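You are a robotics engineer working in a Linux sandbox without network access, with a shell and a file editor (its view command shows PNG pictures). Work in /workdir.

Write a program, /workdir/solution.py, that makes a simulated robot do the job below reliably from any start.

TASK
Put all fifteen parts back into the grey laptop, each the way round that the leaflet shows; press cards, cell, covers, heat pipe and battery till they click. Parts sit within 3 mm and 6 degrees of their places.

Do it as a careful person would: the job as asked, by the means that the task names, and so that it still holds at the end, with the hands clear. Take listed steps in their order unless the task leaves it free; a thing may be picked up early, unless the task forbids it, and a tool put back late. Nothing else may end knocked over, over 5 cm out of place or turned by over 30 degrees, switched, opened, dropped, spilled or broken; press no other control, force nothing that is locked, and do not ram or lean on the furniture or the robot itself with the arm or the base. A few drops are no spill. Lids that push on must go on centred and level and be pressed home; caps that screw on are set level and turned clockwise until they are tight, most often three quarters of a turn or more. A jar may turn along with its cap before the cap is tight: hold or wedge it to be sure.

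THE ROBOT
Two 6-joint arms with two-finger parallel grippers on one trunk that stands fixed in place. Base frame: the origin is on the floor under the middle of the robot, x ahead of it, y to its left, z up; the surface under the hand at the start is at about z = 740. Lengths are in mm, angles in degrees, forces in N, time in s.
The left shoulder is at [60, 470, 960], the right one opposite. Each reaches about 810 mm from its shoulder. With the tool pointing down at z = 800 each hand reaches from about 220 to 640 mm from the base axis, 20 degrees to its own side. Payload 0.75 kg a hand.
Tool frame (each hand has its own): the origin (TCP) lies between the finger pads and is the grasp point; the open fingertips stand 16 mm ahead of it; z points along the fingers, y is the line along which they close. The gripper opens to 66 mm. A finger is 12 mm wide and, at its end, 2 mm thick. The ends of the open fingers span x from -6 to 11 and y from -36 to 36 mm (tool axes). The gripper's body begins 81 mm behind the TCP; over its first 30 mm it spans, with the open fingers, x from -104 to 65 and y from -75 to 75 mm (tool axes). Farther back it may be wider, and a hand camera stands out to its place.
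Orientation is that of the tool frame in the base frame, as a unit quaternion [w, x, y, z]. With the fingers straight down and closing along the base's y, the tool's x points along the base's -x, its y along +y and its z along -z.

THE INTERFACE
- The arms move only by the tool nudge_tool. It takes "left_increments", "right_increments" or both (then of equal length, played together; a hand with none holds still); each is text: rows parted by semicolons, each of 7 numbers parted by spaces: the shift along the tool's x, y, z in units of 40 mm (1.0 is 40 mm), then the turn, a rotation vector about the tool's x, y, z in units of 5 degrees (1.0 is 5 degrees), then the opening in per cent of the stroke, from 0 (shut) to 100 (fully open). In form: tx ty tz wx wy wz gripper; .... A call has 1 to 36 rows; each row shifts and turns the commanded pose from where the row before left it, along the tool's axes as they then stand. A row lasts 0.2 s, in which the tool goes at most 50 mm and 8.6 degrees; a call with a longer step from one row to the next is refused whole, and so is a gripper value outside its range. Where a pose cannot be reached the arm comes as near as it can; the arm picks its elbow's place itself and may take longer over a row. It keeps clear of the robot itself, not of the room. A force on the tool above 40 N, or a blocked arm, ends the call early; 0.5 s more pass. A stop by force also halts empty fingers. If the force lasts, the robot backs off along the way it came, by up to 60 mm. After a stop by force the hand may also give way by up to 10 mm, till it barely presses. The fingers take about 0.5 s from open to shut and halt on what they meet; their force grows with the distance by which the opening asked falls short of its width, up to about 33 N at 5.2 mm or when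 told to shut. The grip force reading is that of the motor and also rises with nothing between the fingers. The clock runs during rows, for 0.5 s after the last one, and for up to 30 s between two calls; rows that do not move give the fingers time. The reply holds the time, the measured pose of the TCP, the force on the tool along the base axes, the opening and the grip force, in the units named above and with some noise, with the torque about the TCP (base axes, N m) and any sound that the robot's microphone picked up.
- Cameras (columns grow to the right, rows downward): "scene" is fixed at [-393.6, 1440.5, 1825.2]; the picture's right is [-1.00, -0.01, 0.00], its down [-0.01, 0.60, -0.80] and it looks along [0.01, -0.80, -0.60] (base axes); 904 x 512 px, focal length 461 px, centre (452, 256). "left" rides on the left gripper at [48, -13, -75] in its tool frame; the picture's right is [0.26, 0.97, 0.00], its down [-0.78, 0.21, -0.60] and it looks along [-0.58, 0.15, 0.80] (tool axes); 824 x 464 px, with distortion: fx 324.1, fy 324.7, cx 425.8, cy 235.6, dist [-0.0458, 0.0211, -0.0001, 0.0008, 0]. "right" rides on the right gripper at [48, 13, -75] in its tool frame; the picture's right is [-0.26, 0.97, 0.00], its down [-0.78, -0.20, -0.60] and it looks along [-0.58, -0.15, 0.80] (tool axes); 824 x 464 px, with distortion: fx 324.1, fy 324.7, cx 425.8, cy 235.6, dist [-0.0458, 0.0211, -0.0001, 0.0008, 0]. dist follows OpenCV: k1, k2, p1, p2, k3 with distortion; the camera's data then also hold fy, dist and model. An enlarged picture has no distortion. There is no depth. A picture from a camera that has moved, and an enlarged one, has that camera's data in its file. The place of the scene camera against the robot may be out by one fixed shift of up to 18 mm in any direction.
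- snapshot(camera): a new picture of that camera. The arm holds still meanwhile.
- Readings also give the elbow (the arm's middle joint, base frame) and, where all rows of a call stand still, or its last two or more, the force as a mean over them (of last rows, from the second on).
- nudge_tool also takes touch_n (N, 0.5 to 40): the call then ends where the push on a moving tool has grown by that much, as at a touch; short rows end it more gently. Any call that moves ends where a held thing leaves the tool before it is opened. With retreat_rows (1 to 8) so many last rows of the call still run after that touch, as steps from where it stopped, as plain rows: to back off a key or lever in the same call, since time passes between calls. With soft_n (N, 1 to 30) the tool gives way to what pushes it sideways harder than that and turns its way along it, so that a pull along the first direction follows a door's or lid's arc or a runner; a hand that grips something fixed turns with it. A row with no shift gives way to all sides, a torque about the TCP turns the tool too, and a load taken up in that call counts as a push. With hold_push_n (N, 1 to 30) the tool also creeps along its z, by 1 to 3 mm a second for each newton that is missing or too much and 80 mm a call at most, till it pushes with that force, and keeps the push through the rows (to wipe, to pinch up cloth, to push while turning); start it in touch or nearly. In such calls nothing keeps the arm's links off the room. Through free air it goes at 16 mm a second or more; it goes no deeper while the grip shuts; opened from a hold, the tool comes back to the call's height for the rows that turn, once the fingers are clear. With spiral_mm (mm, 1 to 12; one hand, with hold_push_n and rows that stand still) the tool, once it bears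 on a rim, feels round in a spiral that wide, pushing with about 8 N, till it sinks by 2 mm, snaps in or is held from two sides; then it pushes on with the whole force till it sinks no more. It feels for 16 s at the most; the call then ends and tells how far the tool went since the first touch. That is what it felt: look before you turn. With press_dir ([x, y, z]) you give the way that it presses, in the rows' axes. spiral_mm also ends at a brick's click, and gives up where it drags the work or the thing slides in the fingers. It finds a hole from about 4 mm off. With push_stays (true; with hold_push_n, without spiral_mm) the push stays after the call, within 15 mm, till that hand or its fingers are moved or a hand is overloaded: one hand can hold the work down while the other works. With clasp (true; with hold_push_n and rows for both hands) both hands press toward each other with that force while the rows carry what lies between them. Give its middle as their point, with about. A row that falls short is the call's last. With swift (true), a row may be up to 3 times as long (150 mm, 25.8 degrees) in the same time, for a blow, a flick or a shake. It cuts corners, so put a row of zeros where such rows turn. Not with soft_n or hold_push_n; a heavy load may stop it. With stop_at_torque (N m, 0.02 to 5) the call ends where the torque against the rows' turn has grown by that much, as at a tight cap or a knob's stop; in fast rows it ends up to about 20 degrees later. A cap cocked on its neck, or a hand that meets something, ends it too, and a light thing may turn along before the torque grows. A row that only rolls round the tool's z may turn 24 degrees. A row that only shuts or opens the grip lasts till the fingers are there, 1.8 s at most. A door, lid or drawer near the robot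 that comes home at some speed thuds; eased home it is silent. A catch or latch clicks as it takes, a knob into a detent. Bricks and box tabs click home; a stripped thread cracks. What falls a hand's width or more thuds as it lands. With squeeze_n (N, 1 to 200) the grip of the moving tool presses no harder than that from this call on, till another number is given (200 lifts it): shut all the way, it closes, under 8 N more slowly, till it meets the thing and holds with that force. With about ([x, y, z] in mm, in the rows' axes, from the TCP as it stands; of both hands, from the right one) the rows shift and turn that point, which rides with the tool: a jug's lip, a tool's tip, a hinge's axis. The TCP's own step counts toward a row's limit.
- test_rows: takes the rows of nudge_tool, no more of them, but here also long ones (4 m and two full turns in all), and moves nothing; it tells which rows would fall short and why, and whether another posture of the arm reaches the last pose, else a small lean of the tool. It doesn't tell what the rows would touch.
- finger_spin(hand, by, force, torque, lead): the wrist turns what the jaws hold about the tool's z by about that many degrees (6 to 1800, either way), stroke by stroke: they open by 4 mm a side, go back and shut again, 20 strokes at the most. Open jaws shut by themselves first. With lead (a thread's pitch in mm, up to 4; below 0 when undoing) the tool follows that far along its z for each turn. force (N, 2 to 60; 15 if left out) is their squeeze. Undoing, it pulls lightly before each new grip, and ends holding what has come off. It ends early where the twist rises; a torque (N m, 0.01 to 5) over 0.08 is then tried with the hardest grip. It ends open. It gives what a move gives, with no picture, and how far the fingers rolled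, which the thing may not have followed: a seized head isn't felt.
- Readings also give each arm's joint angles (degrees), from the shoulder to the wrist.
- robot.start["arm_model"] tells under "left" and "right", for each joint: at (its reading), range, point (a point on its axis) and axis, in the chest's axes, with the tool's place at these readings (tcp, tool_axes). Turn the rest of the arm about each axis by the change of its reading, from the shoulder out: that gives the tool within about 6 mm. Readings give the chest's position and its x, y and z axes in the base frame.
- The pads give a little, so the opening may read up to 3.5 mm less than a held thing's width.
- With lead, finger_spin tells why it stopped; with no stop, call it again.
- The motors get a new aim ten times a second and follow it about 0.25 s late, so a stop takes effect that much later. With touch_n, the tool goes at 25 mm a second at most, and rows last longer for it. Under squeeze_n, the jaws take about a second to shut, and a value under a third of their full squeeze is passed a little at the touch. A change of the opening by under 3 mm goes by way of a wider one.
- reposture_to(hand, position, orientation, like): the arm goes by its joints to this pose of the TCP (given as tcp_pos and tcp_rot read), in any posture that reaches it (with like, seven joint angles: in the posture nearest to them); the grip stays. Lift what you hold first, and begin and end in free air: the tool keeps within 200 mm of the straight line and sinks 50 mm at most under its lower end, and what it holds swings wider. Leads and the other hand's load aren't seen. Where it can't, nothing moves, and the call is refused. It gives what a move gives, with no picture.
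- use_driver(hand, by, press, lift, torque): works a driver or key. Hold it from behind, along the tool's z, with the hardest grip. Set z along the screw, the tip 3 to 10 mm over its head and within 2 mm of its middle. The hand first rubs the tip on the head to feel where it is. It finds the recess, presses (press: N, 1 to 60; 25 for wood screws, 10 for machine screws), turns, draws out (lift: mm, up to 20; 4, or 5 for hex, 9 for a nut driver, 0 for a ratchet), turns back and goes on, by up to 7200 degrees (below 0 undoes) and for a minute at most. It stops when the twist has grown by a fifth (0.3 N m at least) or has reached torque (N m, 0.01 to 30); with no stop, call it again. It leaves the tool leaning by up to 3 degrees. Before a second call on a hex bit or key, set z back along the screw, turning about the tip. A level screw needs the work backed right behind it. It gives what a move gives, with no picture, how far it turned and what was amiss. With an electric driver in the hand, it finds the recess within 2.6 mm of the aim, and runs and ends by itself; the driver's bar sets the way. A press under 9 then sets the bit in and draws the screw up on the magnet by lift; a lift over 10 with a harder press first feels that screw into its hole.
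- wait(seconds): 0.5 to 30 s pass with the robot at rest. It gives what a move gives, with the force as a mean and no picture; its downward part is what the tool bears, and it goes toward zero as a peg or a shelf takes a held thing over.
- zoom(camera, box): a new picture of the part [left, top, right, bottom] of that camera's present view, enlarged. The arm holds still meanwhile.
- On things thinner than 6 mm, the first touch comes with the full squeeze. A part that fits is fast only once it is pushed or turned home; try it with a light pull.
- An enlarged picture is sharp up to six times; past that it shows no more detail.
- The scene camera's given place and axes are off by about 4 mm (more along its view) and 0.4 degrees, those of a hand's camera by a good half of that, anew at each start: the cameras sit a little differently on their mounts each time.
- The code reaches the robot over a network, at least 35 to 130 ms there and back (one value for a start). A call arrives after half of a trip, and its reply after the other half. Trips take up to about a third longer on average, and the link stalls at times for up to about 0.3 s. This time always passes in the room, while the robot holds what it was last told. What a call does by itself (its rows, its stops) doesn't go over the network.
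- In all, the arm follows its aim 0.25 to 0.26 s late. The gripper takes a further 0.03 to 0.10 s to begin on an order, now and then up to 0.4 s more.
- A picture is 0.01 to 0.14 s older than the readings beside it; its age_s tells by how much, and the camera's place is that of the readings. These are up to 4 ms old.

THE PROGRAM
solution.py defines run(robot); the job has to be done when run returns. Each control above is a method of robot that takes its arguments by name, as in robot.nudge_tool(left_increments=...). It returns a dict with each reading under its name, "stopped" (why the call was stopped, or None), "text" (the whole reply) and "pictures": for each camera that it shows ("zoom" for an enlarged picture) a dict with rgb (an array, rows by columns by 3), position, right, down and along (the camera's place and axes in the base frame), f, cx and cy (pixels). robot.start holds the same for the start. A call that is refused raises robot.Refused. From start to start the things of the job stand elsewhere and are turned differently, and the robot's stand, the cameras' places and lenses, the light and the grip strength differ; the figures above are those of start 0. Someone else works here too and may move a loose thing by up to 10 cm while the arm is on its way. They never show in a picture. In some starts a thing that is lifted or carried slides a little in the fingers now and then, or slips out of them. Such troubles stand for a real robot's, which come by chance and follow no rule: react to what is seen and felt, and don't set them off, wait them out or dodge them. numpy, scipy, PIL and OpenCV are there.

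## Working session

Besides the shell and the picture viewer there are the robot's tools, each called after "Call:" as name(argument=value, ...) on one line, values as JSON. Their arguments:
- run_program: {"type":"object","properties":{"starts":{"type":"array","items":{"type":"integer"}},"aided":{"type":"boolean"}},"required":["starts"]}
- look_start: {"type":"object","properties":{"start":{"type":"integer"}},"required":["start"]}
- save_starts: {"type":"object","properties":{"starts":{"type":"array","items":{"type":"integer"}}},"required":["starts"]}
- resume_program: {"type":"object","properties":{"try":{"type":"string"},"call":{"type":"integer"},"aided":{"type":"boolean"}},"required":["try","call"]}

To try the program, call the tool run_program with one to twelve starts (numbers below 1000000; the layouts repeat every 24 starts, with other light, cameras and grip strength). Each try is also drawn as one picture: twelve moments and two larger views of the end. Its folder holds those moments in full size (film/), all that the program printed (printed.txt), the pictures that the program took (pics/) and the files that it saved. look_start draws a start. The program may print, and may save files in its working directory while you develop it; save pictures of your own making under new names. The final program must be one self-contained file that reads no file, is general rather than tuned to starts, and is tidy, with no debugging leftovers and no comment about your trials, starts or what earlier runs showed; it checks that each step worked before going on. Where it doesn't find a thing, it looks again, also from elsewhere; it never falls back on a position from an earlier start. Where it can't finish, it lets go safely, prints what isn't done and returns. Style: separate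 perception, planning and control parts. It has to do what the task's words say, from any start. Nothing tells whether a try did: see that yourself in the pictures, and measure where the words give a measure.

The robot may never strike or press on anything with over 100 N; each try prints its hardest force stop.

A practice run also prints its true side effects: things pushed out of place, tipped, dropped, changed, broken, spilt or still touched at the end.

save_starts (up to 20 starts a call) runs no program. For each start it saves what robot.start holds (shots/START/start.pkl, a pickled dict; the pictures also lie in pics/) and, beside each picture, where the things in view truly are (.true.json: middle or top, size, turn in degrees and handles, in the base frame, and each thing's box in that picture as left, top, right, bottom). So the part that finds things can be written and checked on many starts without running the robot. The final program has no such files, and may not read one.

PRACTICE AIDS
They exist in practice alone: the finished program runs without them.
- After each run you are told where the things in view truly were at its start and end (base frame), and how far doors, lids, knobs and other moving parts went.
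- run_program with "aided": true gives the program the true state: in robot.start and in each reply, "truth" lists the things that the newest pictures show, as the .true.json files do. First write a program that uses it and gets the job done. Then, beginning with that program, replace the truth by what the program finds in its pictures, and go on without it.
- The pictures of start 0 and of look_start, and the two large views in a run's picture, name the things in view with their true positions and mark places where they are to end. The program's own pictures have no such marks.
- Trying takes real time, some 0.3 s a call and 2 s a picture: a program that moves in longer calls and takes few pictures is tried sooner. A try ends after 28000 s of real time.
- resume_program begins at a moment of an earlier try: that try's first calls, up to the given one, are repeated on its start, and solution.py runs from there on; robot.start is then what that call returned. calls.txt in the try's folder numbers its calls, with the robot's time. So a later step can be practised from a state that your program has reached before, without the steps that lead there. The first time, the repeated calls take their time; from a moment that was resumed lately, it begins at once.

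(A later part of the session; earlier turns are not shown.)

```bash
cd /workdir && cat src/30_vision.py
```

```text
# ---------------------------------------------------------------- perception: pictures and edges

def camera_pose(picture):
    axes = np.array([picture['right'], picture['down'], picture['along']]).T
    return pose(picture['position'], Rotation.from_matrix(axes).as_matrix())


def lens_matrix(picture):
    f = picture['f']
    return np.array([[f, 0, picture['cx'] - 0.5], [0, picture.get('fy', f), picture['cy'] - 0.5], [0, 0, 1]])


def project(lens, camera_thing, points):
    rays = apply(camera_thing, points) @ lens.T
    return rays[..., :2] / np.maximum(rays[..., 2:], 2.0)


def sample(image, pixels, mode=cv2.INTER_LINEAR, beyond=0):
    return cv2.remap(image, np.ascontiguousarray(pixels, np.float32), None, mode, borderValue=beyond)


def paint(image, pixels, value):
    cv2.fillConvexPoly(image, cv2.convexHull((np.clip(pixels, -8000, 8000) * 16).astype(np.int32)), value, shift=4)


class View:
    """An undistorted picture from a hand's camera, with the state of the arm that took it."""

    def __init__(self, picture, arm, joints, gap):
        self.image, self.lens = np.asarray(picture['rgb'], np.float32), lens_matrix(picture)
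        self.arm, self.joints, self.gap = arm, joints, gap
        self.locate()

    def locate(self):
        """Work out the camera's pose and what the fingers hide from the arm's present calibration."""
        self.tool = forward(self.arm.side, self.joints + self.arm.offsets)
        self.camera = self.tool @ self.arm.mount
        hidden = np.zeros(self.image.shape[:2], np.uint8)
        for piece in finger_pieces(self.gap):
            paint(hidden, project(self.lens, inv(self.arm.mount), piece), 1)
        self.hidden = cv2.dilate(hidden, np.ones((7, 7)))

    def pixels(self, world_thing, points):
        return project(self.lens, inv(self.camera) @ world_thing, points)

    def labels(self, prisms, world_thing, covers=()):
        """Per pixel, the number of the prism seen there: -1 for none, -2 where something is in the way."""
        labels = np.full(self.hidden.shape, -1, np.int16)
        for k in np.argsort([prism.high for prism in prisms], kind='stable'):
            paint(labels, self.pixels(world_thing, prisms[k].corners()), int(k))
        for model, world_cover in covers:
            for prism in model.prisms:
                paint(labels, self.pixels(world_cover, prism.corners()), -2)
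        labels[self.hidden > 0] = -2
        return labels


@dataclass
class Edges:
    """Points on the edges that a thing should show in a picture."""
    points: np.ndarray
    pixels: np.ndarray
    normals: np.ndarray
    contrasts: np.ndarray   # expected colour step from outside to inside; zero where it is unknown
    insides: np.ndarray     # the colour that the picture shows inside
    lines: np.ndarray       # whether it is a thin line rather than a step
    lengths: np.ndarray


def expected_edges(view, prisms, world_thing, covers=()):
    labels = view.labels(prisms, world_thing, covers)
    eye = (inv(world_thing) @ view.camera)[:3, 3]
    spacing = 3 * abs(eye[2]) / view.lens[0, 0]
    colours = np.array([prism.colour for prism in prisms], float)
    rows = []
    for k, prism in enumerate(prisms):
        if prism.border is None:
            continue
        sides = np.roll(prism.outline, -1, 0) - prism.outline
        lengths = np.linalg.norm(sides, axis=1)
        counts = np.maximum(1, lengths // spacing).astype(int)
        side = np.repeat(np.arange(len(sides)), counts)
        share = (np.arange(len(side)) - (np.cumsum(counts) - counts)[side] + 0.5) / counts[side]
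        start, along = prism.outline[side], sides[side] / lengths[side, None]
        flank = ((eye[:2] - start) * along[:, ::-1] * [1, -1]).sum(1) > 0
        height = np.where(flank & (colours[k].mean() < 135), prism.low, prism.high)
        rows.append(np.c_[start + share[:, None] * sides[side], height, along, np.zeros(len(side)),
                          np.full(len(side), k), (lengths / counts)[side], flank & (height > prism.low + 0.5)])
    rows = np.vstack(rows)
    points, owner, rim = rows[:, :3], rows[:, 6].astype(int), rows[:, 8] > 0
    pixels = view.pixels(world_thing, points)
    along = view.pixels(world_thing, points + 0.1 * rows[:, 3:6]) - pixels
    normals = along[:, ::-1] * [-1, 1] / np.linalg.norm(along, axis=1, keepdims=True).clip(1e-9)
    inner, outer, far = sample(labels, pixels[:, None] + np.array([-1.5, 2, 5])[:, None] * normals[:, None],
                               cv2.INTER_NEAREST, -2).T
    lines = np.array([prism.border == 'line' for prism in prisms])[owner]
    beside = np.where((rim & (outer == owner))[:, None], 0.6 * colours[owner], colours[outer.clip(0)])
    contrasts = np.where(lines[:, None], 100, np.where((outer >= 0)[:, None], colours[owner] - beside, 0))
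    shown = (inner == owner) & (outer != -2) & (far != -2) & ((outer == -1) | (np.abs(contrasts).max(1) > 12))
    for k in np.unique(owner[shown & (outer == -1)]):
        seen = view.image[::3, ::3][labels[::3, ::3] == k]
        colours[k] = np.median(seen, axis=0) if len(seen) else colours[k]
    return Edges(*(values[shown] for values in (points, pixels, normals, contrasts, colours[owner], lines, rows[:, 7])))


def likeness(colours, others):
    """From 1 for equal colours down to 0; a change of hue counts for more than light and shade."""
    ratios = np.log((colours + 25) / (others + 25))
    shade = ratios.mean(-1, keepdims=True)
    return 1 / (1 + (shade[..., 0] / 0.5) ** 2 + ((ratios - shade) ** 2).sum(-1) / 0.14 ** 2) ** 2


def measure_edges(image, edges, reach):
    """How many pixels farther out each edge truly lies, and whether one was found within reach."""
    steps = np.arange(-reach - 3, reach + 3.1, 0.5)
    line = edges.pixels[:, None] + steps[None, :, None] * edges.normals[:, None]
    aside = (edges.normals[:, ::-1] * [1, -1])[:, None]
    profile = sum(sample(image, line + s * aside) for s in (-1.5, -0.5, 0.5, 1.5)) / 4
    deep, inner, centre, outer, beyond = (profile[:, 5 + k:len(steps) - 5 + k] for k in (-5, -2, 0, 2, 5))
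    slopes = np.where(edges.lines[:, None, None], centre - np.maximum(deep, beyond), inner - outer)
    sizes = np.linalg.norm(edges.contrasts, axis=1, keepdims=True)
    strength = np.where(sizes > 0, np.einsum('nsc,nc->ns', slopes, edges.contrasts / sizes.clip(1e-6)),
                        np.linalg.norm(slopes, axis=2))
    before, middle, after = strength[:, :-2], strength[:, 1:-1], strength[:, 2:]
    peaks = middle * ((middle >= before) & (middle >= after)) * (1 - 0.5 * (steps[6:-6] / reach) ** 2)
    peaks *= np.where(sizes > 0, 1, likeness(deep[:, 1:-1], edges.insides[:, None]))
    row, best = np.arange(len(peaks)), peaks.argmax(1)
    a, b, c = before[row, best], middle[row, best], after[row, best]
    return steps[best + 6] + 0.25 * (a - c) / np.minimum(a - 2 * b + c, -1e-6), peaks[row, best] > 6


def align(lens, camera_thing, edges, targets, tolerance, camera_guess, spread):
    """The pose that puts the edge points on their target pixels, held to the guess by its spread (mm, degrees)."""
    for _ in range(4):
        rays = apply(camera_thing, edges.points)
        pixels = project(lens, camera_thing, edges.points)
        misses = ((targets - pixels) * edges.normals).sum(1)
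        slant = (edges.normals * (lens[:2, 2] - pixels)).sum(1)
        pull = np.c_[edges.normals * lens[0, 0], slant] / rays[:, 2:] @ camera_thing[:3, :3]
        jacobian = np.c_[pull, np.radians(np.cross(edges.points, pull))]
        noise = np.maximum(0.12 * lens[0, 0] / rays[:, 2], tolerance / 3)
        weights = edges.lengths / 8 / noise ** 2 / (1 + (misses / tolerance) ** 2) ** 2
        back = inv(camera_thing) @ camera_guess
        step = np.linalg.solve(jacobian.T @ (jacobian * weights[:, None]) + np.diag(1 / spread ** 2),
                               jacobian.T @ (weights * misses) + np.r_[back[:3, 3], rotvec(back)] / spread ** 2)
        camera_thing = camera_thing @ shift(*step[:3]) @ turn(*step[3:])
    return camera_thing


@dataclass
class Sighting:
    pose: np.ndarray
    support: float = 0.0    # the share of the expected edges that the picture shows
    length: float = 0.0     # the length of the expected edges


def fit(view, prisms, guess, spread, reach, covers=()):
    """Refine a thing's pose by its edges, which lie within reach (mm) of where the guess puts them."""
    world_thing, spread = guess, np.array(spread, float)
    scale = view.lens[0, 0] / (inv(guess) @ view.camera)[2, 3]
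    finest = max(1.5, 0.6 * scale)
    reaches = np.geomspace(max(reach * scale, finest), finest, 5)
    for pixels in np.round(2 * np.r_[reaches, finest]) / 2:
        edges = expected_edges(view, prisms, world_thing, covers)
        if len(edges.points) < 12:
            return Sighting(guess)
        offsets, found = measure_edges(view.image, edges, pixels)
        targets = edges.pixels + np.where(found, offsets, 1e3)[:, None] * edges.normals
        world_thing = view.camera @ align(view.lens, inv(view.camera) @ world_thing, edges, targets, pixels / 2,
                                          inv(view.camera) @ guess, spread)
    shown = found & (np.abs(offsets) < 0.7 * finest)
    return Sighting(world_thing, edges.lengths[shown].sum() / edges.lengths.sum(), edges.lengths.sum())


def colour_error(view, prisms, world_thing):
    """How far the colours seen on a thing are from its model's, whatever the exposure (0 is a match)."""
    labels = view.labels(prisms, world_thing)
    ratios, weights = [], []
    for colour in {prism.colour for prism in prisms if np.ptp(prism.outline, axis=0).max() > 3}:
        seen = view.image[np.isin(labels, [k for k, prism in enumerate(prisms) if prism.colour == colour])]
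        if len(seen) > 5:
            ratios.append(np.log((np.median(seen, axis=0) + 25) / (np.array(colour) + 25)))
            weights.append(len(seen) ** 0.5)
    if not ratios:
        return 1.0
    gain = np.clip(np.average(np.mean(ratios, axis=1), weights=weights), -0.35, 0.35)
    return float(np.sqrt(np.average(((np.array(ratios) - gain) ** 2).mean(1), weights=weights)))


# ---------------------------------------------------------------- perception: search

def edge_directions(image, blur, floor):
    """Per pixel, the edge's direction at twice its angle, as a complex number no longer than 1."""
    logs = np.log(image + 25)
    slopes = cv2.Sobel(logs, cv2.CV_32F, 1, 0, scale=1 / 8) + 1j * cv2.Sobel(logs, cv2.CV_32F, 0, 1, scale=1 / 8)
    doubled = (slopes ** 2).sum(2)
    sums = cv2.GaussianBlur(np.dstack([doubled.real, doubled.imag, (np.abs(slopes) ** 2).sum(2)]), (0, 0), blur)
    return (sums[..., 0] + 1j * sums[..., 1]) / (sums[..., 2] + floor ** 2)


@functools.cache
def outline_of(model):
    """Points on a model's edges as seen from above, with their doubled directions, both as complex numbers."""
    cell = max(0.4, model.radius / 150)
    half = int(model.radius * 1.1 / cell) + 5
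    image = np.full((2 * half + 1, 2 * half + 1, 3), 0 if model.prisms[0].colour[0] > 100 else 255, np.float32)
    for prism in sorted(model.prisms, key=lambda prism: prism.high):
        if np.ptp(prism.outline, axis=0).max() > 3:
            paint(image, prism.outline / cell + half, prism.colour)
    directions = edge_directions(image, 0.7, 0.03)
    rows, columns = np.nonzero(np.abs(directions) > 0.7)
    return ((columns - half) + 1j * (rows - half)) * cell, directions[rows, columns] / len(rows)


def candidates(view, model, plane, extent, swing, count):
    """Likely poses of a model that lies on a plane, within extent of its origin and swing of its turn."""
    cell = float(np.clip(max(model.radius / 30, max(extent) / 250), 0.9, 3.0))
    halves = [int((size + model.radius) / cell) + 3 for size in extent]
    fine = 2 if cell < 2 else 3
    xs, ys = [(np.arange(2 * half * fine) - (fine - 1) / 2) * cell / fine - half * cell for half in halves]
    top = max(prism.high for prism in model.prisms) - 1
    pixels = view.pixels(plane, np.dstack([*np.meshgrid(xs, ys), np.full((len(ys), len(xs)), top)]))
    shown = cv2.erode(sample(1 - view.hidden, pixels, cv2.INTER_NEAREST), np.ones((2 * fine + 1, 2 * fine + 1)))
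    field = (edge_directions(sample(view.image, pixels), 0.8 * fine, 0.035 / fine) * shown)[::fine, ::fine]
    shape = [scipy.fft.next_fast_len(n) for n in field.shape]
    spectrum = scipy.fft.fft2(field.astype(np.complex64), shape)
    points, directions = outline_of(model)
    step, margin = np.degrees(2.2 * cell / model.radius), int(model.radius / cell)
    swing = min(swing, model.period / 2)
    peaks = []
    for angle in np.linspace(-swing, swing, 1 + 2 * math.ceil(swing / step)):
        spin = np.exp(1j * np.radians(angle))
        template, turned = np.zeros(shape, np.complex64), points * spin / cell
        np.add.at(template, (np.round(turned.imag).astype(int), np.round(turned.real).astype(int)), directions * spin ** 2)
        scores = scipy.fft.ifft2(spectrum * scipy.fft.fft2(template).conj()).real
        scores = scores[margin:field.shape[0] - margin, margin:field.shape[1] - margin]
        for _ in range(3):
            row, column = np.unravel_index(scores.argmax(), scores.shape)
            peaks.append((scores[row, column], xs[(column + margin) * fine], ys[(row + margin) * fine], angle))
            scores[max(row - 8, 0):row + 9, max(column - 8, 0):column + 9] = -1
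    chosen = []
    for score, x, y, angle in sorted(peaks, reverse=True):
        if len(chosen) < count and score > 0.1 and not any(
                math.hypot(x - a, y - b) < 6 * cell and abs(wrap(angle - c, model.period or 1)) < 20 for a, b, c in chosen):
            chosen.append((x, y, angle))
    return [plane @ shift(x, y) @ turn(z=angle) for x, y, angle in chosen]
```

```bash
cd /workdir && cat src/40_scene.py
```

```text
# ---------------------------------------------------------------- perception: the scene

TABLE, BOARD, LAPTOP_LEVEL, PEDESTAL = 740.0, 745.0, 751.3, 752.0
WORKPLACE = (590, 330)    # how far to the side of the laptop, and before or behind it, a part of it may lie
LEAFLET_HALF, LEAFLET_RISE, LEAFLET_LEAN = 213.0, 257.0, 153.0


@dataclass(eq=False)
class Part:
    model: Model
    pose: np.ndarray


def merit(view, model, sighting):
    """How well a sighting matches the model: a true one comes to 0.5 or more."""
    if sighting.length < 0.9 * sum(model.size[:2]) or tilt_of(sighting.pose) > 40:
        return 0.0
    return sighting.support - colour_error(view, model.prisms, sighting.pose)


def backing(sighting):
    return sighting.support * (sighting.length > 45)


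def twin_turn(model):
    """The turn after which a part's outline looks the same."""
    return 360 if model is HEAT_PIPE else 90 if model.size[0] == model.size[1] else 180


def search(view, model, plane, extent, swing, count):
    """The parts of one kind in a picture, best first, as (merit, sighting)."""
    found, twin = [], twin_turn(model)
    for guess in candidates(view, model, plane, extent, min(swing, twin / 2), count):
        first = fit(view, model.prisms, guess, (5, 5, 4, 3, 3, 5), 3)
        turns = np.arange(twin, model.period, twin) if swing > twin / 2 and first.support > 0.35 else []
        others = [fit(view, model.prisms, guess @ turn(z=angle), (5, 5, 4, 3, 3, 5), 3) for angle in turns]
        found.append(max(((merit(view, model, s), s) for s in [first] + others), key=lambda pair: pair[0]))
    return sorted(found, key=lambda pair: -pair[0])


def sight(view, model, guess, doubt, covers=()):
    """Measure a part in a close picture. It lies within about doubt (mm) of the guess and is seldom tilted from it."""
    steady = fit(view, model.prisms, guess, (doubt, doubt, doubt, 0.7, 0.7, 4), doubt, covers)
    others = [fit(view, model.prisms, steady.pose, (doubt, doubt, doubt, 6, 6, 4), 2.5, covers)]
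    if max(steady.support, others[0].support) < 0.85:
        for start in candidates(view, model, guess, (8 + 2 * doubt, 8 + 2 * doubt), 12, 2):
            steady = max(steady, fit(view, model.prisms, start, (3, 3, 5, 0.7, 0.7, 4), 3, covers), key=backing)
            others.append(fit(view, model.prisms, start, (3, 3, 5, 6, 6, 4), 3, covers))
    tilted = max(others, key=backing)
    return tilted if backing(tilted) > backing(steady) + 0.06 else steady


def identify(view, model, guess):
    """The pose of a part near the guess, whichever way round it lies, or None."""
    twin = twin_turn(model)
    sightings = [sight(view, model, guess @ turn(z=angle), 6) for angle in np.arange(0, model.period or 1, twin)]
    value, best = max(((merit(view, model, s), s) for s in sightings), key=lambda pair: pair[0])
    return best.pose if value > 0.45 else None


def overlap(a, b):
    """Whether the middle of either part lies within the other."""
    return any((np.abs(apply(inv(one.pose), other.pose[:3, 3])[:2]) < np.array(one.model.size[:2]) / 2).all()
               for one, other in ((a, b), (b, a)))


def find_laptop(view, around, prisms=LAPTOP.prisms, extent=(200, 200), swing=25, covers=()):
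    model = Model('laptop', LAPTOP.size, prisms)
    guesses = candidates(view, model, around, extent, swing, 3) or [around]
    return max((fit(view, prisms, guess, (20, 20, 20, 5, 5, 5), 10, covers) for guess in guesses),
               key=lambda sighting: sighting.support)


def find_leaflet(views, world_laptop):
    """The pose of the middle of the leaflet's lower edge: a pale sheet that leans back behind the laptop."""
    across, up = np.linspace(-LEAFLET_HALF, LEAFLET_HALF, 20), np.linspace(20, 120, 8)
    slope = np.array([0, LEAFLET_LEAN, LEAFLET_RISE]) / math.hypot(LEAFLET_LEAN, LEAFLET_RISE)
    inside = [[x, 0, 0] + 8 * slope for x in across]
    outside = [[x, -12, 0] for x in across]
    for way, height in itertools.product((-1, 1), up):
        inside.append([way * (LEAFLET_HALF - 8), 0, 0] + height * slope)
        outside.append([way * (LEAFLET_HALF + 12), 0, 0] + height * slope)
    feet = np.array([[x, y, TABLE - LAPTOP_LEVEL] for x in range(-160, 161, 5) for y in range(150, 281, 5)])
    scores = np.zeros(len(feet))
    for view in views:
        pale = np.where(view.hidden, np.nan, (view.image.min(2) + 5) / (view.image.max(2) + 5)).astype(np.float32)
        a, b = (sample(pale, view.pixels(world_laptop, feet[:, None] + points), beyond=(np.nan,)) for points in (inside, outside))
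        scores += np.nansum(a - b, axis=1)
    return world_laptop @ shift(*feet[cv2.blur(scores.reshape(65, -1), (3, 3)).argmax()])


class Scene:
    """What is known of the laptop, the parts in it and the parts that are still loose."""

    def __init__(self, laptop):
        self.laptop, self.leaflet = laptop, laptop @ shift(0, 175, TABLE - LAPTOP_LEVEL)
        self.loose, self.seated = [], {}    # seated: for each filled bay, the part's pose in the laptop's frame

    @property
    def level(self):
        """The laptop's pose on the level table; the measured one carries the errors of the arm that saw it."""
        return shift(*self.laptop[:2, 3], LAPTOP_LEVEL) @ turn(z=yaw_of(self.laptop))

    def settled(self, measured):
        """A part's measured pose as it counts for planning."""
        if self.in_laptop(measured[:3, 3]):
            return self.level @ inv(self.laptop) @ measured
        return shift(*measured[:2, 3], np.clip(measured[2, 3] + 2, TABLE, PEDESTAL)) @ turn(z=yaw_of(measured))

    def laptop_prisms(self, without=None):
        return LAPTOP.prisms + [prism.moved(lying) for bay, lying in self.seated.items() if bay is not without
                                for prism in bay.model.prisms]

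    def missing(self, model):
        """How many parts of a kind are neither seated nor known to lie somewhere."""
        return (sum(bay.model is model and bay not in self.seated for bay in BAYS)
                - sum(part.model is model for part in self.loose))

    def wanted(self):
        """The kinds of part that are missing."""
        return [model for model in dict.fromkeys(bay.model for bay in BAYS) if self.missing(model) > 0]

    def in_laptop(self, position):
        return (np.abs(apply(inv(self.laptop), position)[:2]) < np.array(LAPTOP.size[:2]) / 2).all()

    def covers(self):
        return [(part.model, part.pose) for part in self.loose if self.in_laptop(part.pose[:3, 3])]

    def track_laptop(self, view, covers=(), without=None):
        """Measure the laptop anew in a close picture; tells whether it was found there."""
        prisms, covers = self.laptop_prisms(without), list(covers) + self.covers()
        best = Sighting(self.laptop)
        for by in ((0, 0), (5, 0), (-5, 0), (0, 5), (0, -5)):
            if best.support < 0.75:
                best = max(best, fit(view, prisms, self.level @ shift(*by), (4, 4, 2, 0.5, 0.5, 1), 5, covers), key=backing)
        self.support = best.support, best.length
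        if best.support > 0.55:
            self.laptop = best.pose
        return best.support > 0.55

    def discover(self, views, models):
        """Add the missing parts of these kinds that the pictures show."""
        found = []
        for view, model in itertools.product(views, models):
            eye, ahead = view.camera[:3, 3], view.camera[:3, :3] @ np.linalg.inv(view.lens) @ [412, 230, 1]
            middle = eye + ahead * (BOARD - eye[2]) / ahead[2]
            plane = shift(*middle[:2], BOARD + 2) @ turn(z=np.degrees(np.arctan2(view.camera[1, 0], view.camera[0, 0])))
            reach = norm(middle - eye) / view.lens[0, 0] * np.array([412, 260])
            for value, sighting in search(view, model, plane, reach, 180, 1 + 2 * self.missing(model)):
                place = np.abs(apply(inv(self.laptop), sighting.pose[:3, 3])[:2])
                if value > 0.58 and (place < WORKPLACE).all():
                    found.append((value * sighting.length ** 0.25, Part(model, self.settled(sighting.pose))))
        taken = [Part(bay.model, self.laptop @ lying) for bay, lying in self.seated.items()]
        for _, part in sorted(found, key=lambda pair: -pair[0]):
            if (self.missing(part.model) > 0 and not any(overlap(part, other) for other in self.loose)
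                    and not any(overlap(part, other) and other.model is part.model for other in taken)):
                self.loose.append(part)
        return found
```

```bash
cd /workdir && cat src/20_kin.py src/35_calib.py src/50_plan.py src/55_grasp.py
```

```text
# ---------------------------------------------------------------- kinematics

UPPER_ARM, UPPER_ARM_BEND, FOREARM, HAND = 305.94, 11.31, 300.0, 199.8
SHOULDER = {'left': np.array([60.0, 470.0, 960.0]), 'right': np.array([60.0, -470.0, 960.0])}
SENSE = {'left': -1.0, 'right': 1.0}
LOWEST_JOINTS = np.array([-120.0, -80.0, 24.0, -140.0, 14.0, -174.0])
HIGHEST_JOINTS = np.array([120.0, 67.0, 170.0, 140.0, 120.0, 174.0])


def about_y(angle):
    c, s = math.cos(math.radians(angle)), math.sin(math.radians(angle))
    return np.array([[c, 0, s], [0, 1, 0], [-s, 0, c]])


def about_z(angle):
    c, s = math.cos(math.radians(angle)), math.sin(math.radians(angle))
    return np.array([[c, -s, 0], [s, c, 0], [0, 0, 1]])


def forward(side, q):
    """The tool's pose at the joint angles q."""
    sense = SENSE[side]
    waist = about_z(sense * q[0])
    upper, fore = waist @ about_y(q[1] + UPPER_ARM_BEND), waist @ about_y(q[1] + q[2])
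    tool = fore @ about_z(sense * q[3]) @ about_y(q[4]) @ about_z(sense * q[5])
    return pose(SHOULDER[side] + UPPER_ARM * upper[:, 2] + FOREARM * fore[:, 2] + HAND * tool[:, 2], tool)


def inverse(side, tool):
    """The joint angles (elbow up, wrist bent down) for a pose of the tool, or None beyond reach."""
    sense = SENSE[side]
    x, y, z = tool[:3, 3] - HAND * tool[:3, 2] - SHOULDER[side]
    cosine = (x * x + y * y + z * z - UPPER_ARM ** 2 - FOREARM ** 2) / (2 * UPPER_ARM * FOREARM)
    if abs(cosine) > 1:
        return None
    bend = math.acos(cosine)
    waist = math.degrees(math.atan2(y, x))
    upper = math.atan2(math.hypot(x, y), z) - math.atan2(FOREARM * math.sin(bend), UPPER_ARM + FOREARM * cosine)
    wrist = (about_z(waist) @ about_y(math.degrees(upper + bend))).T @ tool[:3, :3]
    return np.array([sense * waist, math.degrees(upper) - UPPER_ARM_BEND, math.degrees(bend) + UPPER_ARM_BEND,
                     sense * math.degrees(math.atan2(wrist[1, 2], wrist[0, 2])),
                     math.degrees(math.acos(min(wrist[2, 2], 1.0))),
                     sense * math.degrees(math.atan2(wrist[2, 1], -wrist[2, 0]))])


def facing(heading, pitch):
    """A downward tool with its camera toward heading, leaning so that the camera rises with pitch."""
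    return pose(rotation=about_z(heading) @ np.diag([1.0, -1.0, -1.0]) @ about_y(pitch))

# ---------------------------------------------------------------- perception: calibration

def finger_edges(lens, mount, gap, size):
    """The outline of both fingers near their tips, which stands dark against whatever lies behind."""
    points, normals = [], []
    for blade in finger_pieces(gap, [FINGER_BLADE]):
        pixels = project(lens, inv(mount), blade)
        hull = cv2.convexHull(pixels.astype(np.float32), returnPoints=False)[:, 0]
        for a, b in zip(hull, np.roll(hull, -1)):
            along = pixels[b] - pixels[a]
            line = np.linspace(blade[a], blade[b], int(norm(blade[b] - blade[a]) * 2) + 2)[1:-1]
            points += [point for point in line if point[2] > -15]
            normals += [np.array([along[1], -along[0]]) / norm(along)] * (len(points) - len(normals))
    points, normals = np.array(points), np.array(normals)
    pixels = project(lens, inv(mount), points)
    inside = ((pixels > 8) & (pixels < np.array(size) - 8)).all(1)
    count = inside.sum()
    return Edges(points[inside], pixels[inside], normals[inside], -np.ones((count, 3)), np.zeros((count, 3)),
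                 np.zeros(count, bool), np.ones(count))


def calibrate_mount(arm, views):
    """Find where the camera truly sits, from the fingers in pictures that share one framing."""
    image, lens, gap = np.mean([view.image for view in views], axis=0), views[0].lens, views[0].gap
    size, logs = image.shape[1::-1], np.log(image.mean(2) + 10)
    edges = finger_edges(lens, arm.mount, gap, size)

    def contrast(mount):
        pixels = project(lens, inv(mount), edges.points)
        sides = sample(logs, pixels[:, None] + np.array([-3, 3])[:, None] * edges.normals[:, None], beyond=np.nan)
        return np.nansum(np.minimum(sides[:, 1] - sides[:, 0], 0.5))

    trials = itertools.product(np.arange(-9, 9.1, 0.75), np.arange(-9, 9.1, 0.75), (-6, -3, 0, 3, 6))
    guess = mount = max((arm.mount @ shift(*by) for by in trials), key=contrast)
    for reach in (8, 6, 4, 3, 2, 2):
        edges = finger_edges(lens, mount, gap, size)
        offsets, found = measure_edges(image, edges, reach)
        targets = edges.pixels + np.where(found, offsets, 1e3)[:, None] * edges.normals
        mount = inv(align(lens, inv(mount), edges, targets, reach / 2, inv(guess), np.array([5, 5, 5, 0.1, 0.1, 0.1])))
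    arm.mount = mount
    return found.mean()


def calibrate_joints(arms, sightings, world_laptop):
    """Fit the arms' joint offsets and the laptop's pose to (view, camera_laptop) pairs.

    Returns the pose and, for each pair, by how many mm it disagrees.
    """
    marks = np.array([[x, y, 0] for x in (-120, 120) for y in (-80, 80)])
    spread = np.r_[np.tile([1.0, 1.0, 1.0, 3.0, 3.0, 3.0], len(arms)), 50, 50, 3, 10]

    def unpack(values):
        return dict(zip(arms, values[:-4].reshape(-1, 6))), world_laptop @ shift(*values[-4:-1]) @ turn(z=values[-1])

    def misses(values):
        offsets, laptop = unpack(values)
        return np.array([apply(forward(view.arm.side, view.joints + offsets[view.arm]) @ view.arm.mount @ seen, marks)
                         - apply(laptop, marks) for view, seen in sightings])

    best = least_squares(lambda values: np.r_[misses(values).ravel() / 1.2, values / spread],
                         np.zeros(len(spread)), loss='soft_l1').x
    offsets, laptop = unpack(best)
    for arm in arms:
        arm.offsets = offsets[arm]
    return laptop, np.linalg.norm(misses(best), axis=2).mean(1)

# ---------------------------------------------------------------- planning: postures and paths

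PLATFORM_FRONT, PLATFORM_TOP, BASE_RADIUS = 175.0, 833.0, 100.0
# Points on the gripper's body, the block opposite its camera, the camera and the wrist, in the tool's frame.
GRIPPER = np.array([[x, y, z] for xs, ys, zs in (
    ((-35, -2, 30), np.linspace(-75, 75, 11), (-81, -111)), ((-104, -85, -60), (-24, -8, 8, 24), (-81, -125)),
    ((50, 70), np.linspace(-38, 38, 6), (-72, -125)), ((-45, 45), (-45, 45), (-200,)))
    for x in xs for y in ys for z in zs], float)
FINGER_SKIN = np.array([[x, y, 15.2 - back] for back in (0, 2, 5, 10, 20, 35) for y in (0, 1.5 + 0.38 * back)
                        for x in np.linspace(-0.9 - 0.32 * back, 9.1 + 0.21 * back, 5)])
FINGERTIP = FINGER_BLADE[[2, 0]]    # the two corners of a tip, the second on the camera's side
CARRYING_ROOM = 16.0
FOLD = np.array([0, -0.5, 1, 0, -0.5, 0])    # the change of the joints that draws the hand in


def posture(side, tool):
    """The joint angles for a pose of the tool, or None where the arm cannot take it."""
    q = inverse(side, tool)
    return None if q is None or (q < LOWEST_JOINTS).any() or (q > HIGHEST_JOINTS).any() else q


def pose_error(tool, goal, point):
    """The shift of a point of the tool and the turn, in the base's axes, that take the tool to the goal."""
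    return np.r_[apply(goal, point) - apply(tool, point), rotvec(goal @ inv(tool))]


def jacobian(side, q, point):
    return np.array([pose_error(forward(side, q), forward(side, q + 0.01 * axis), point) for axis in np.eye(6)]).T / 0.01


def nearest_posture(side, tool, near, point):
    """The posture for a pose of the tool; at the arm's limits the tool leans so that the point still gets there."""
    q = posture(side, tool)
    if q is not None and abs(q[5] - near[5]) < 120:
        return q
    return least_squares(lambda q: pose_error(forward(side, q), tool, point) * [1, 1, 1, 0.2, 0.2, 0.6],
                         np.clip(near, LOWEST_JOINTS, HIGHEST_JOINTS), bounds=(LOWEST_JOINTS, HIGHEST_JOINTS)).x


def bearing(side, point):
    """The direction from an arm's shoulder to a point."""
    return math.degrees(math.atan2(point[1] - SHOULDER[side][1], point[0] - SHOULDER[side][0]))


def viewpoint(side, mount, target, distance, heading):
    """A posture that shows target in the part of the picture above the fingers, from as steeply as it can."""
    upright = facing(heading, 16.0) @ shift(*-apply(mount, distance * np.array([0, -0.33, 0.94])))
    outward = bearing(side, target)
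    for lean in (0, -10, 10, -20, 20, -30, -40):
        tool = shift(*target) @ turn(z=outward) @ turn(y=lean) @ turn(z=-outward) @ upright
        q, body = posture(side, tool), apply(tool, GRIPPER)
        if q is not None and np.linalg.norm(body[:, :2] - SHOULDER[side][:2], axis=1).min() > BASE_RADIUS + 10:
            return q
    return None


def spaced(side, start, end, step):
    """Joint angles from start (left out) to end, so close that the tool goes step mm at most between them."""
    for count in itertools.count(1):
        path = np.linspace(start, end, count + 1)
        tools = [forward(side, q) for q in path]
        moves = (inv(a) @ b for a, b in zip(tools, tools[1:]))
        if all(norm(move[:3, 3]) <= step and norm(rotvec(move)) <= step * 0.18 for move in moves):
            return list(path[1:])


def raised(side, q, height):
    """The posture with the hand so much higher, by the shoulder alone."""
    reach = norm(forward(side, q)[:2, 3] - SHOULDER[side][:2])
    return q - np.eye(6)[1] * np.degrees(height / reach)


class Relief:
    """The heights of everything that the hands could meet, on a millimetre grid."""
    CORNER, CELLS = np.array([0, -850]), np.array([1100, 1700])

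    def __init__(self, scene, without=None):
        self.heights = np.full(self.CELLS[::-1], TABLE - 10, np.float32)
        fixtures = scene.laptop_prisms() + LAPTOP_RIM + NEIGHBOURS + [post for bay in BAYS for post in bay.guides]
        shapes = [apply(scene.level, prism.corners()) for prism in fixtures]
        shapes += [apply(part.pose, prism.corners()) for part in scene.loose if part is not without
                   for prism in part.model.prisms]
        shapes += [apply(scene.leaflet, block(-LEAFLET_HALF - 6, LEAFLET_HALF + 6, share * LEAFLET_LEAN - 6, 200,
                                              0, (share + 0.03) * LEAFLET_RISE, WHITE).corners())
                   for share in np.arange(0, 1, 0.03)]
        for corners in sorted(shapes, key=lambda corners: corners[:, 2].max()):
            paint(self.heights, corners[:, :2] - self.CORNER, float(corners[:, 2].max()))
        self.near = cv2.dilate(self.heights, np.ones((3, 3)))
        self.around = np.maximum(cv2.dilate(self.heights, np.ones((17, 17))), PEDESTAL)
        self.around[:, :int(PLATFORM_FRONT + 4 - self.CORNER[0])] = PLATFORM_TOP
        for x, y, z in SHOULDER.values():
            paint(self.around, disc(x, y, BASE_RADIUS, 0, 0, GREY).outline - self.CORNER, z + 100)

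    def under(self, heights, points):
        columns, rows = np.clip(np.round(points[:, :2]).astype(int) - self.CORNER, 0, self.CELLS - 1).T
        return heights[rows, columns]

    def room(self, heights, points):
        return float((points[:, 2] - self.under(heights, points)).min())

    def crowding(self, tool, opening):
        """What it costs to bring the hand to a pose; infinite where it would hit something."""
        fingers = self.room(self.near, apply(tool, np.vstack(finger_pieces(opening, [FINGER_SKIN]))))
        body = self.room(self.around, apply(tool, GRIPPER))
        return math.inf if fingers < -1.5 or body < 3 else max(0, 0.8 - fingers) + max(0, 9 - body) / 3


def route(side, start, end, relief, load, step):
    """A low path between two postures that keeps the hand and its load (points in the tool's frame) clear."""
    points, plain = np.vstack([GRIPPER, load]), np.array([start] + spaced(side, start, end, step))
    arch = np.sin(np.linspace(0, np.pi, len(plain))).clip(0) ** 0.6
    options = []
    for fold in (0, 12, 25, 45, -15):
        path = np.clip(plain + fold * arch[:, None] * FOLD, LOWEST_JOINTS, HIGHEST_JOINTS)
        lifts = np.zeros(len(path))
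        for k, q in enumerate(path):
            while lifts[k] < 400 and relief.room(
                    relief.around, apply(forward(side, raised(side, q, lifts[k])), points)) < CARRYING_ROOM:
                lifts[k] += 4 + lifts[k] / 10
        lifts = np.max([np.r_[lifts[1:], 0], lifts, np.r_[0, lifts[:-1]]], axis=0)
        lifts = np.minimum(np.maximum.accumulate(lifts), np.maximum.accumulate(lifts[::-1])[::-1])
        options.append((lifts.max() + abs(fold), [raised(side, q, lift) for q, lift in zip(path, lifts)]))
        if lifts.max() < 25:
            break
    return min(options, key=lambda option: option[0])[1] + [end]

# ---------------------------------------------------------------- planning: grasps

PITCHES = (-33, -27, -21, -14, -7, 0, 7, 14, 21, 27, 32, 35, 37.5)
JAW_MARGIN = 4.5
TIPPINGS = (0, 5, 10, 15, 20, 25, 30)
STOPOVER_COST = 5.0
# Places in the laptop where a part may be set down, to be taken by the other hand or another grasp.
STOPOVERS = [(s * x, y) for s in (-1, 1) for x, y in (
    (79, -69), (71, -69), (22, -74), (137, -72), (121, 65), (125, 20), (56, 80), (50, 29))] + [(0, -70), (0, 29)]


@dataclass(eq=False)
class Grasp:
    part_tool: np.ndarray
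    hold: Hold
    cost: float


@dataclass
class Pick:
    cost: float
    side: str = None
    grasp: Grasp = None
    spin: float = 0.0    # the turn about the part's z that the grasp is taken with


@dataclass
class Put:
    cost: float
    lying: np.ndarray = None      # the part's pose in the laptop's frame
    standing: np.ndarray = None   # and its pose as it is let go, which may be tipped on an edge
    final: bool = False


def touching(heading, pitch):
    """The tool with the lowest part of its fingertips on the origin."""
    lean = facing(heading, pitch)
    corners = apply(lean, FINGERTIP)
    share = np.clip(0.5 - pitch / 70, 0, 1)
    x, y, _ = (1 - share) * corners[0] + share * corners[1]
    return shift(-x, -y, -corners[:, 2].min()) @ lean


@functools.cache
def grasps_of(model):
    return [Grasp(shift(*hold.middle, hold.height) @ turn(z=hold.heading) @ shift(x=offset) @ touching(flip, pitch), hold,
                  hold.cost + ((pitch - 16) / 22) ** 2 + 3 * abs(offset) / model.radius)
            for hold in model.holds for flip in (0, 180) for pitch in PITCHES
            for offset in np.unique(np.linspace(-hold.span, hold.span, 5))]


def jaws_for(hold, skew=0.0):
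    """The opening with which to come down round a part."""
    return min(hold.width / math.cos(math.radians(skew)) + 2 * JAW_MARGIN + abs(skew) / 3, STROKE)


def strain(side, tool):
    """What a pose of the tool costs the arm, counting the poses just above it; infinite if it cannot take them."""
    q = posture(side, tool)
    if q is None or posture(side, shift(z=25) @ tool) is None:
        return math.inf
    return float(np.maximum(0, 1 - np.minimum(q - LOWEST_JOINTS, HIGHEST_JOINTS - q) / 12).sum())


def tipped(model, lying, angle):
    """A part's pose in the laptop when it stands on its near edge, tipped toward the robot."""
    way = math.copysign(1, lying[1, 1])
    edge = shift(y=-way * model.prisms[0].outline[:, 1].max())
    return lying @ edge @ turn(x=way * angle) @ inv(edge)


class Errand:
    """The planner for bringing one part to its bay, directly or by way of a stopover."""

    def __init__(self, scene, part, bay):
        self.laptop, self.part, self.model, self.bay = scene.level, part, part.model, bay
        self.relief = Relief(scene, without=part)

    def reach_cost(self, side, tool, opening):
        cost = strain(side, tool)
        return cost if cost == math.inf else cost + self.relief.crowding(tool, opening)

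    def final_put(self, side, part_tool, width):
        seats = [self.bay.seat @ turn(z=spin) for spin in ((0, 180) if self.model.period < 360 else (0,))]
        best = Put(math.inf)
        for angle, seat in itertools.product(TIPPINGS, seats):
            if angle / 2 < best.cost:
                standing = tipped(self.model, seat, angle)
                cost = angle / 2 + self.reach_cost(side, self.laptop @ standing @ part_tool, width + 3)
                best = min(best, Put(cost, seat, standing, True), key=lambda put: put.cost)
        return best

    def resting(self, x, y, yaw):
        """The pose in which the part would lie steadily at a place in the laptop, or None."""
        half = np.array(self.model.size[:2]) / 2
        foot = np.array(list(itertools.product(*[np.linspace(-h, h, int(h)) for h in half], [0])))
        place = self.laptop @ shift(x, y) @ turn(z=yaw)
        heights = self.relief.under(self.relief.heights, apply(place, foot))
        border = self.relief.under(self.relief.near, apply(place, foot * np.r_[1 + 2 / half, 1]))
        bearing_points = foot[heights > heights.max() - 0.5, :2].astype(np.float32)
        if border.max() > heights.max() + 0.5 or cv2.pointPolygonTest(cv2.convexHull(bearing_points), (0, 0), True) < 7:
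            return None
        return shift(x, y, heights.max() - LAPTOP_LEVEL) @ turn(z=yaw)

    def stopovers(self):
        """Where the part could be set down, with the cost of going on from there; cheapest first."""
        finishes = [(grasp.cost + self.final_put(side, grasp.part_tool, grasp.hold.width).cost, side, grasp)
                    for side in SHOULDER for grasp in grasps_of(self.model)]
        finishes = sorted((finish for finish in finishes if finish[0] < math.inf), key=lambda finish: finish[0])[:8]
        puts = []
        for (x, y), yaw in itertools.product(STOPOVERS if finishes else [], range(0, 360, 15)):
            if (lying := self.resting(x, y, yaw)) is not None:
                onward = min(cost + self.reach_cost(side, self.laptop @ lying @ grasp.part_tool, jaws_for(grasp.hold))
                             for cost, side, grasp in finishes)
                puts.append(Put(STOPOVER_COST + onward, lying, lying))
        return sorted(puts, key=lambda put: put.cost)

    def best_put(self, side, part_tool, width, limit=math.inf):
        """Where a hand should bring the part that it holds so."""
        best = self.final_put(side, part_tool, width)
        for stopover in self.stopovers if min(best.cost, limit) > STOPOVER_COST else []:
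            if stopover.cost >= min(best.cost, limit):
                break
            cost = stopover.cost + self.reach_cost(side, self.laptop @ stopover.lying @ part_tool, width + 3)
            best = min(best, Put(cost, stopover.lying, stopover.lying), key=lambda put: put.cost)
        return best

    def best_pick(self, tried):
        """The hand and grasp with which to take the part: askew if need be, and unlike the picks already tried."""
        spins = np.arange(0, 360, 30) if self.model.period == 0 else (0,)
        picks = []
        for side, grasp, spin in itertools.product(SHOULDER, grasps_of(self.model), spins):
            skews = (0,) if self.model.period == 0 or grasp.hold.width > 55 else (0, -12, 12) + (-24, 24) * (grasp.hold.width < 45)
            for skew in skews:
                repeats = sum(pick.side == side and pick.grasp is grasp for pick in tried)
                cost = grasp.cost + abs(skew) / 5 + repeats + self.reach_cost(
                    side, self.part.pose @ turn(z=spin + skew) @ grasp.part_tool, jaws_for(grasp.hold, skew))
                picks.append(Pick(cost, side, grasp, spin + skew))
        best = Pick(math.inf)
        for pick in sorted(picks, key=lambda pick: pick.cost):
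            if pick.cost >= best.cost:
                break
            pick.cost += self.best_put(pick.side, pick.grasp.part_tool, pick.grasp.hold.width, best.cost - pick.cost).cost
            best = min(best, pick, key=lambda pick: pick.cost)
        return best

    def widest_jaws(self, pick):
        """The opening with which to come down round the part: wider than needed where there is room."""
        tool, hold = self.part.pose @ turn(z=pick.spin) @ pick.grasp.part_tool, pick.grasp.hold
        needed = jaws_for(hold, wrap(pick.spin) * (self.model.period > 0))
        openings = np.minimum(needed + np.array([0, 2, 4, 6]), STROKE)
        costs = np.maximum.accumulate([self.relief.crowding(tool, opening) for opening in openings])
        return float(openings[costs <= costs[0] + 0.1][-1])

    def best_press(self, point, arm):
        """The hand and its pose for pressing on a point with shut fingertips, if possible the arm that is there."""
        options = []
        for side, heading, pitch in itertools.product(SHOULDER, range(0, 360, 20), PITCHES):
            tool = shift(*point) @ touching(heading, pitch)
            cost = ((pitch - 12) / 15) ** 2 + self.reach_cost(side, shift(z=1) @ tool, 0)
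            options.append((cost + (norm(rotvec(inv(arm.tool) @ tool)) / 60 if side == arm.side else 4), side, tool))
        cost, side, tool = min(options, key=lambda option: option[0])
        if cost == math.inf:
            raise Trouble(f'the {self.model.name} cannot be pressed')
        return side, tool
```

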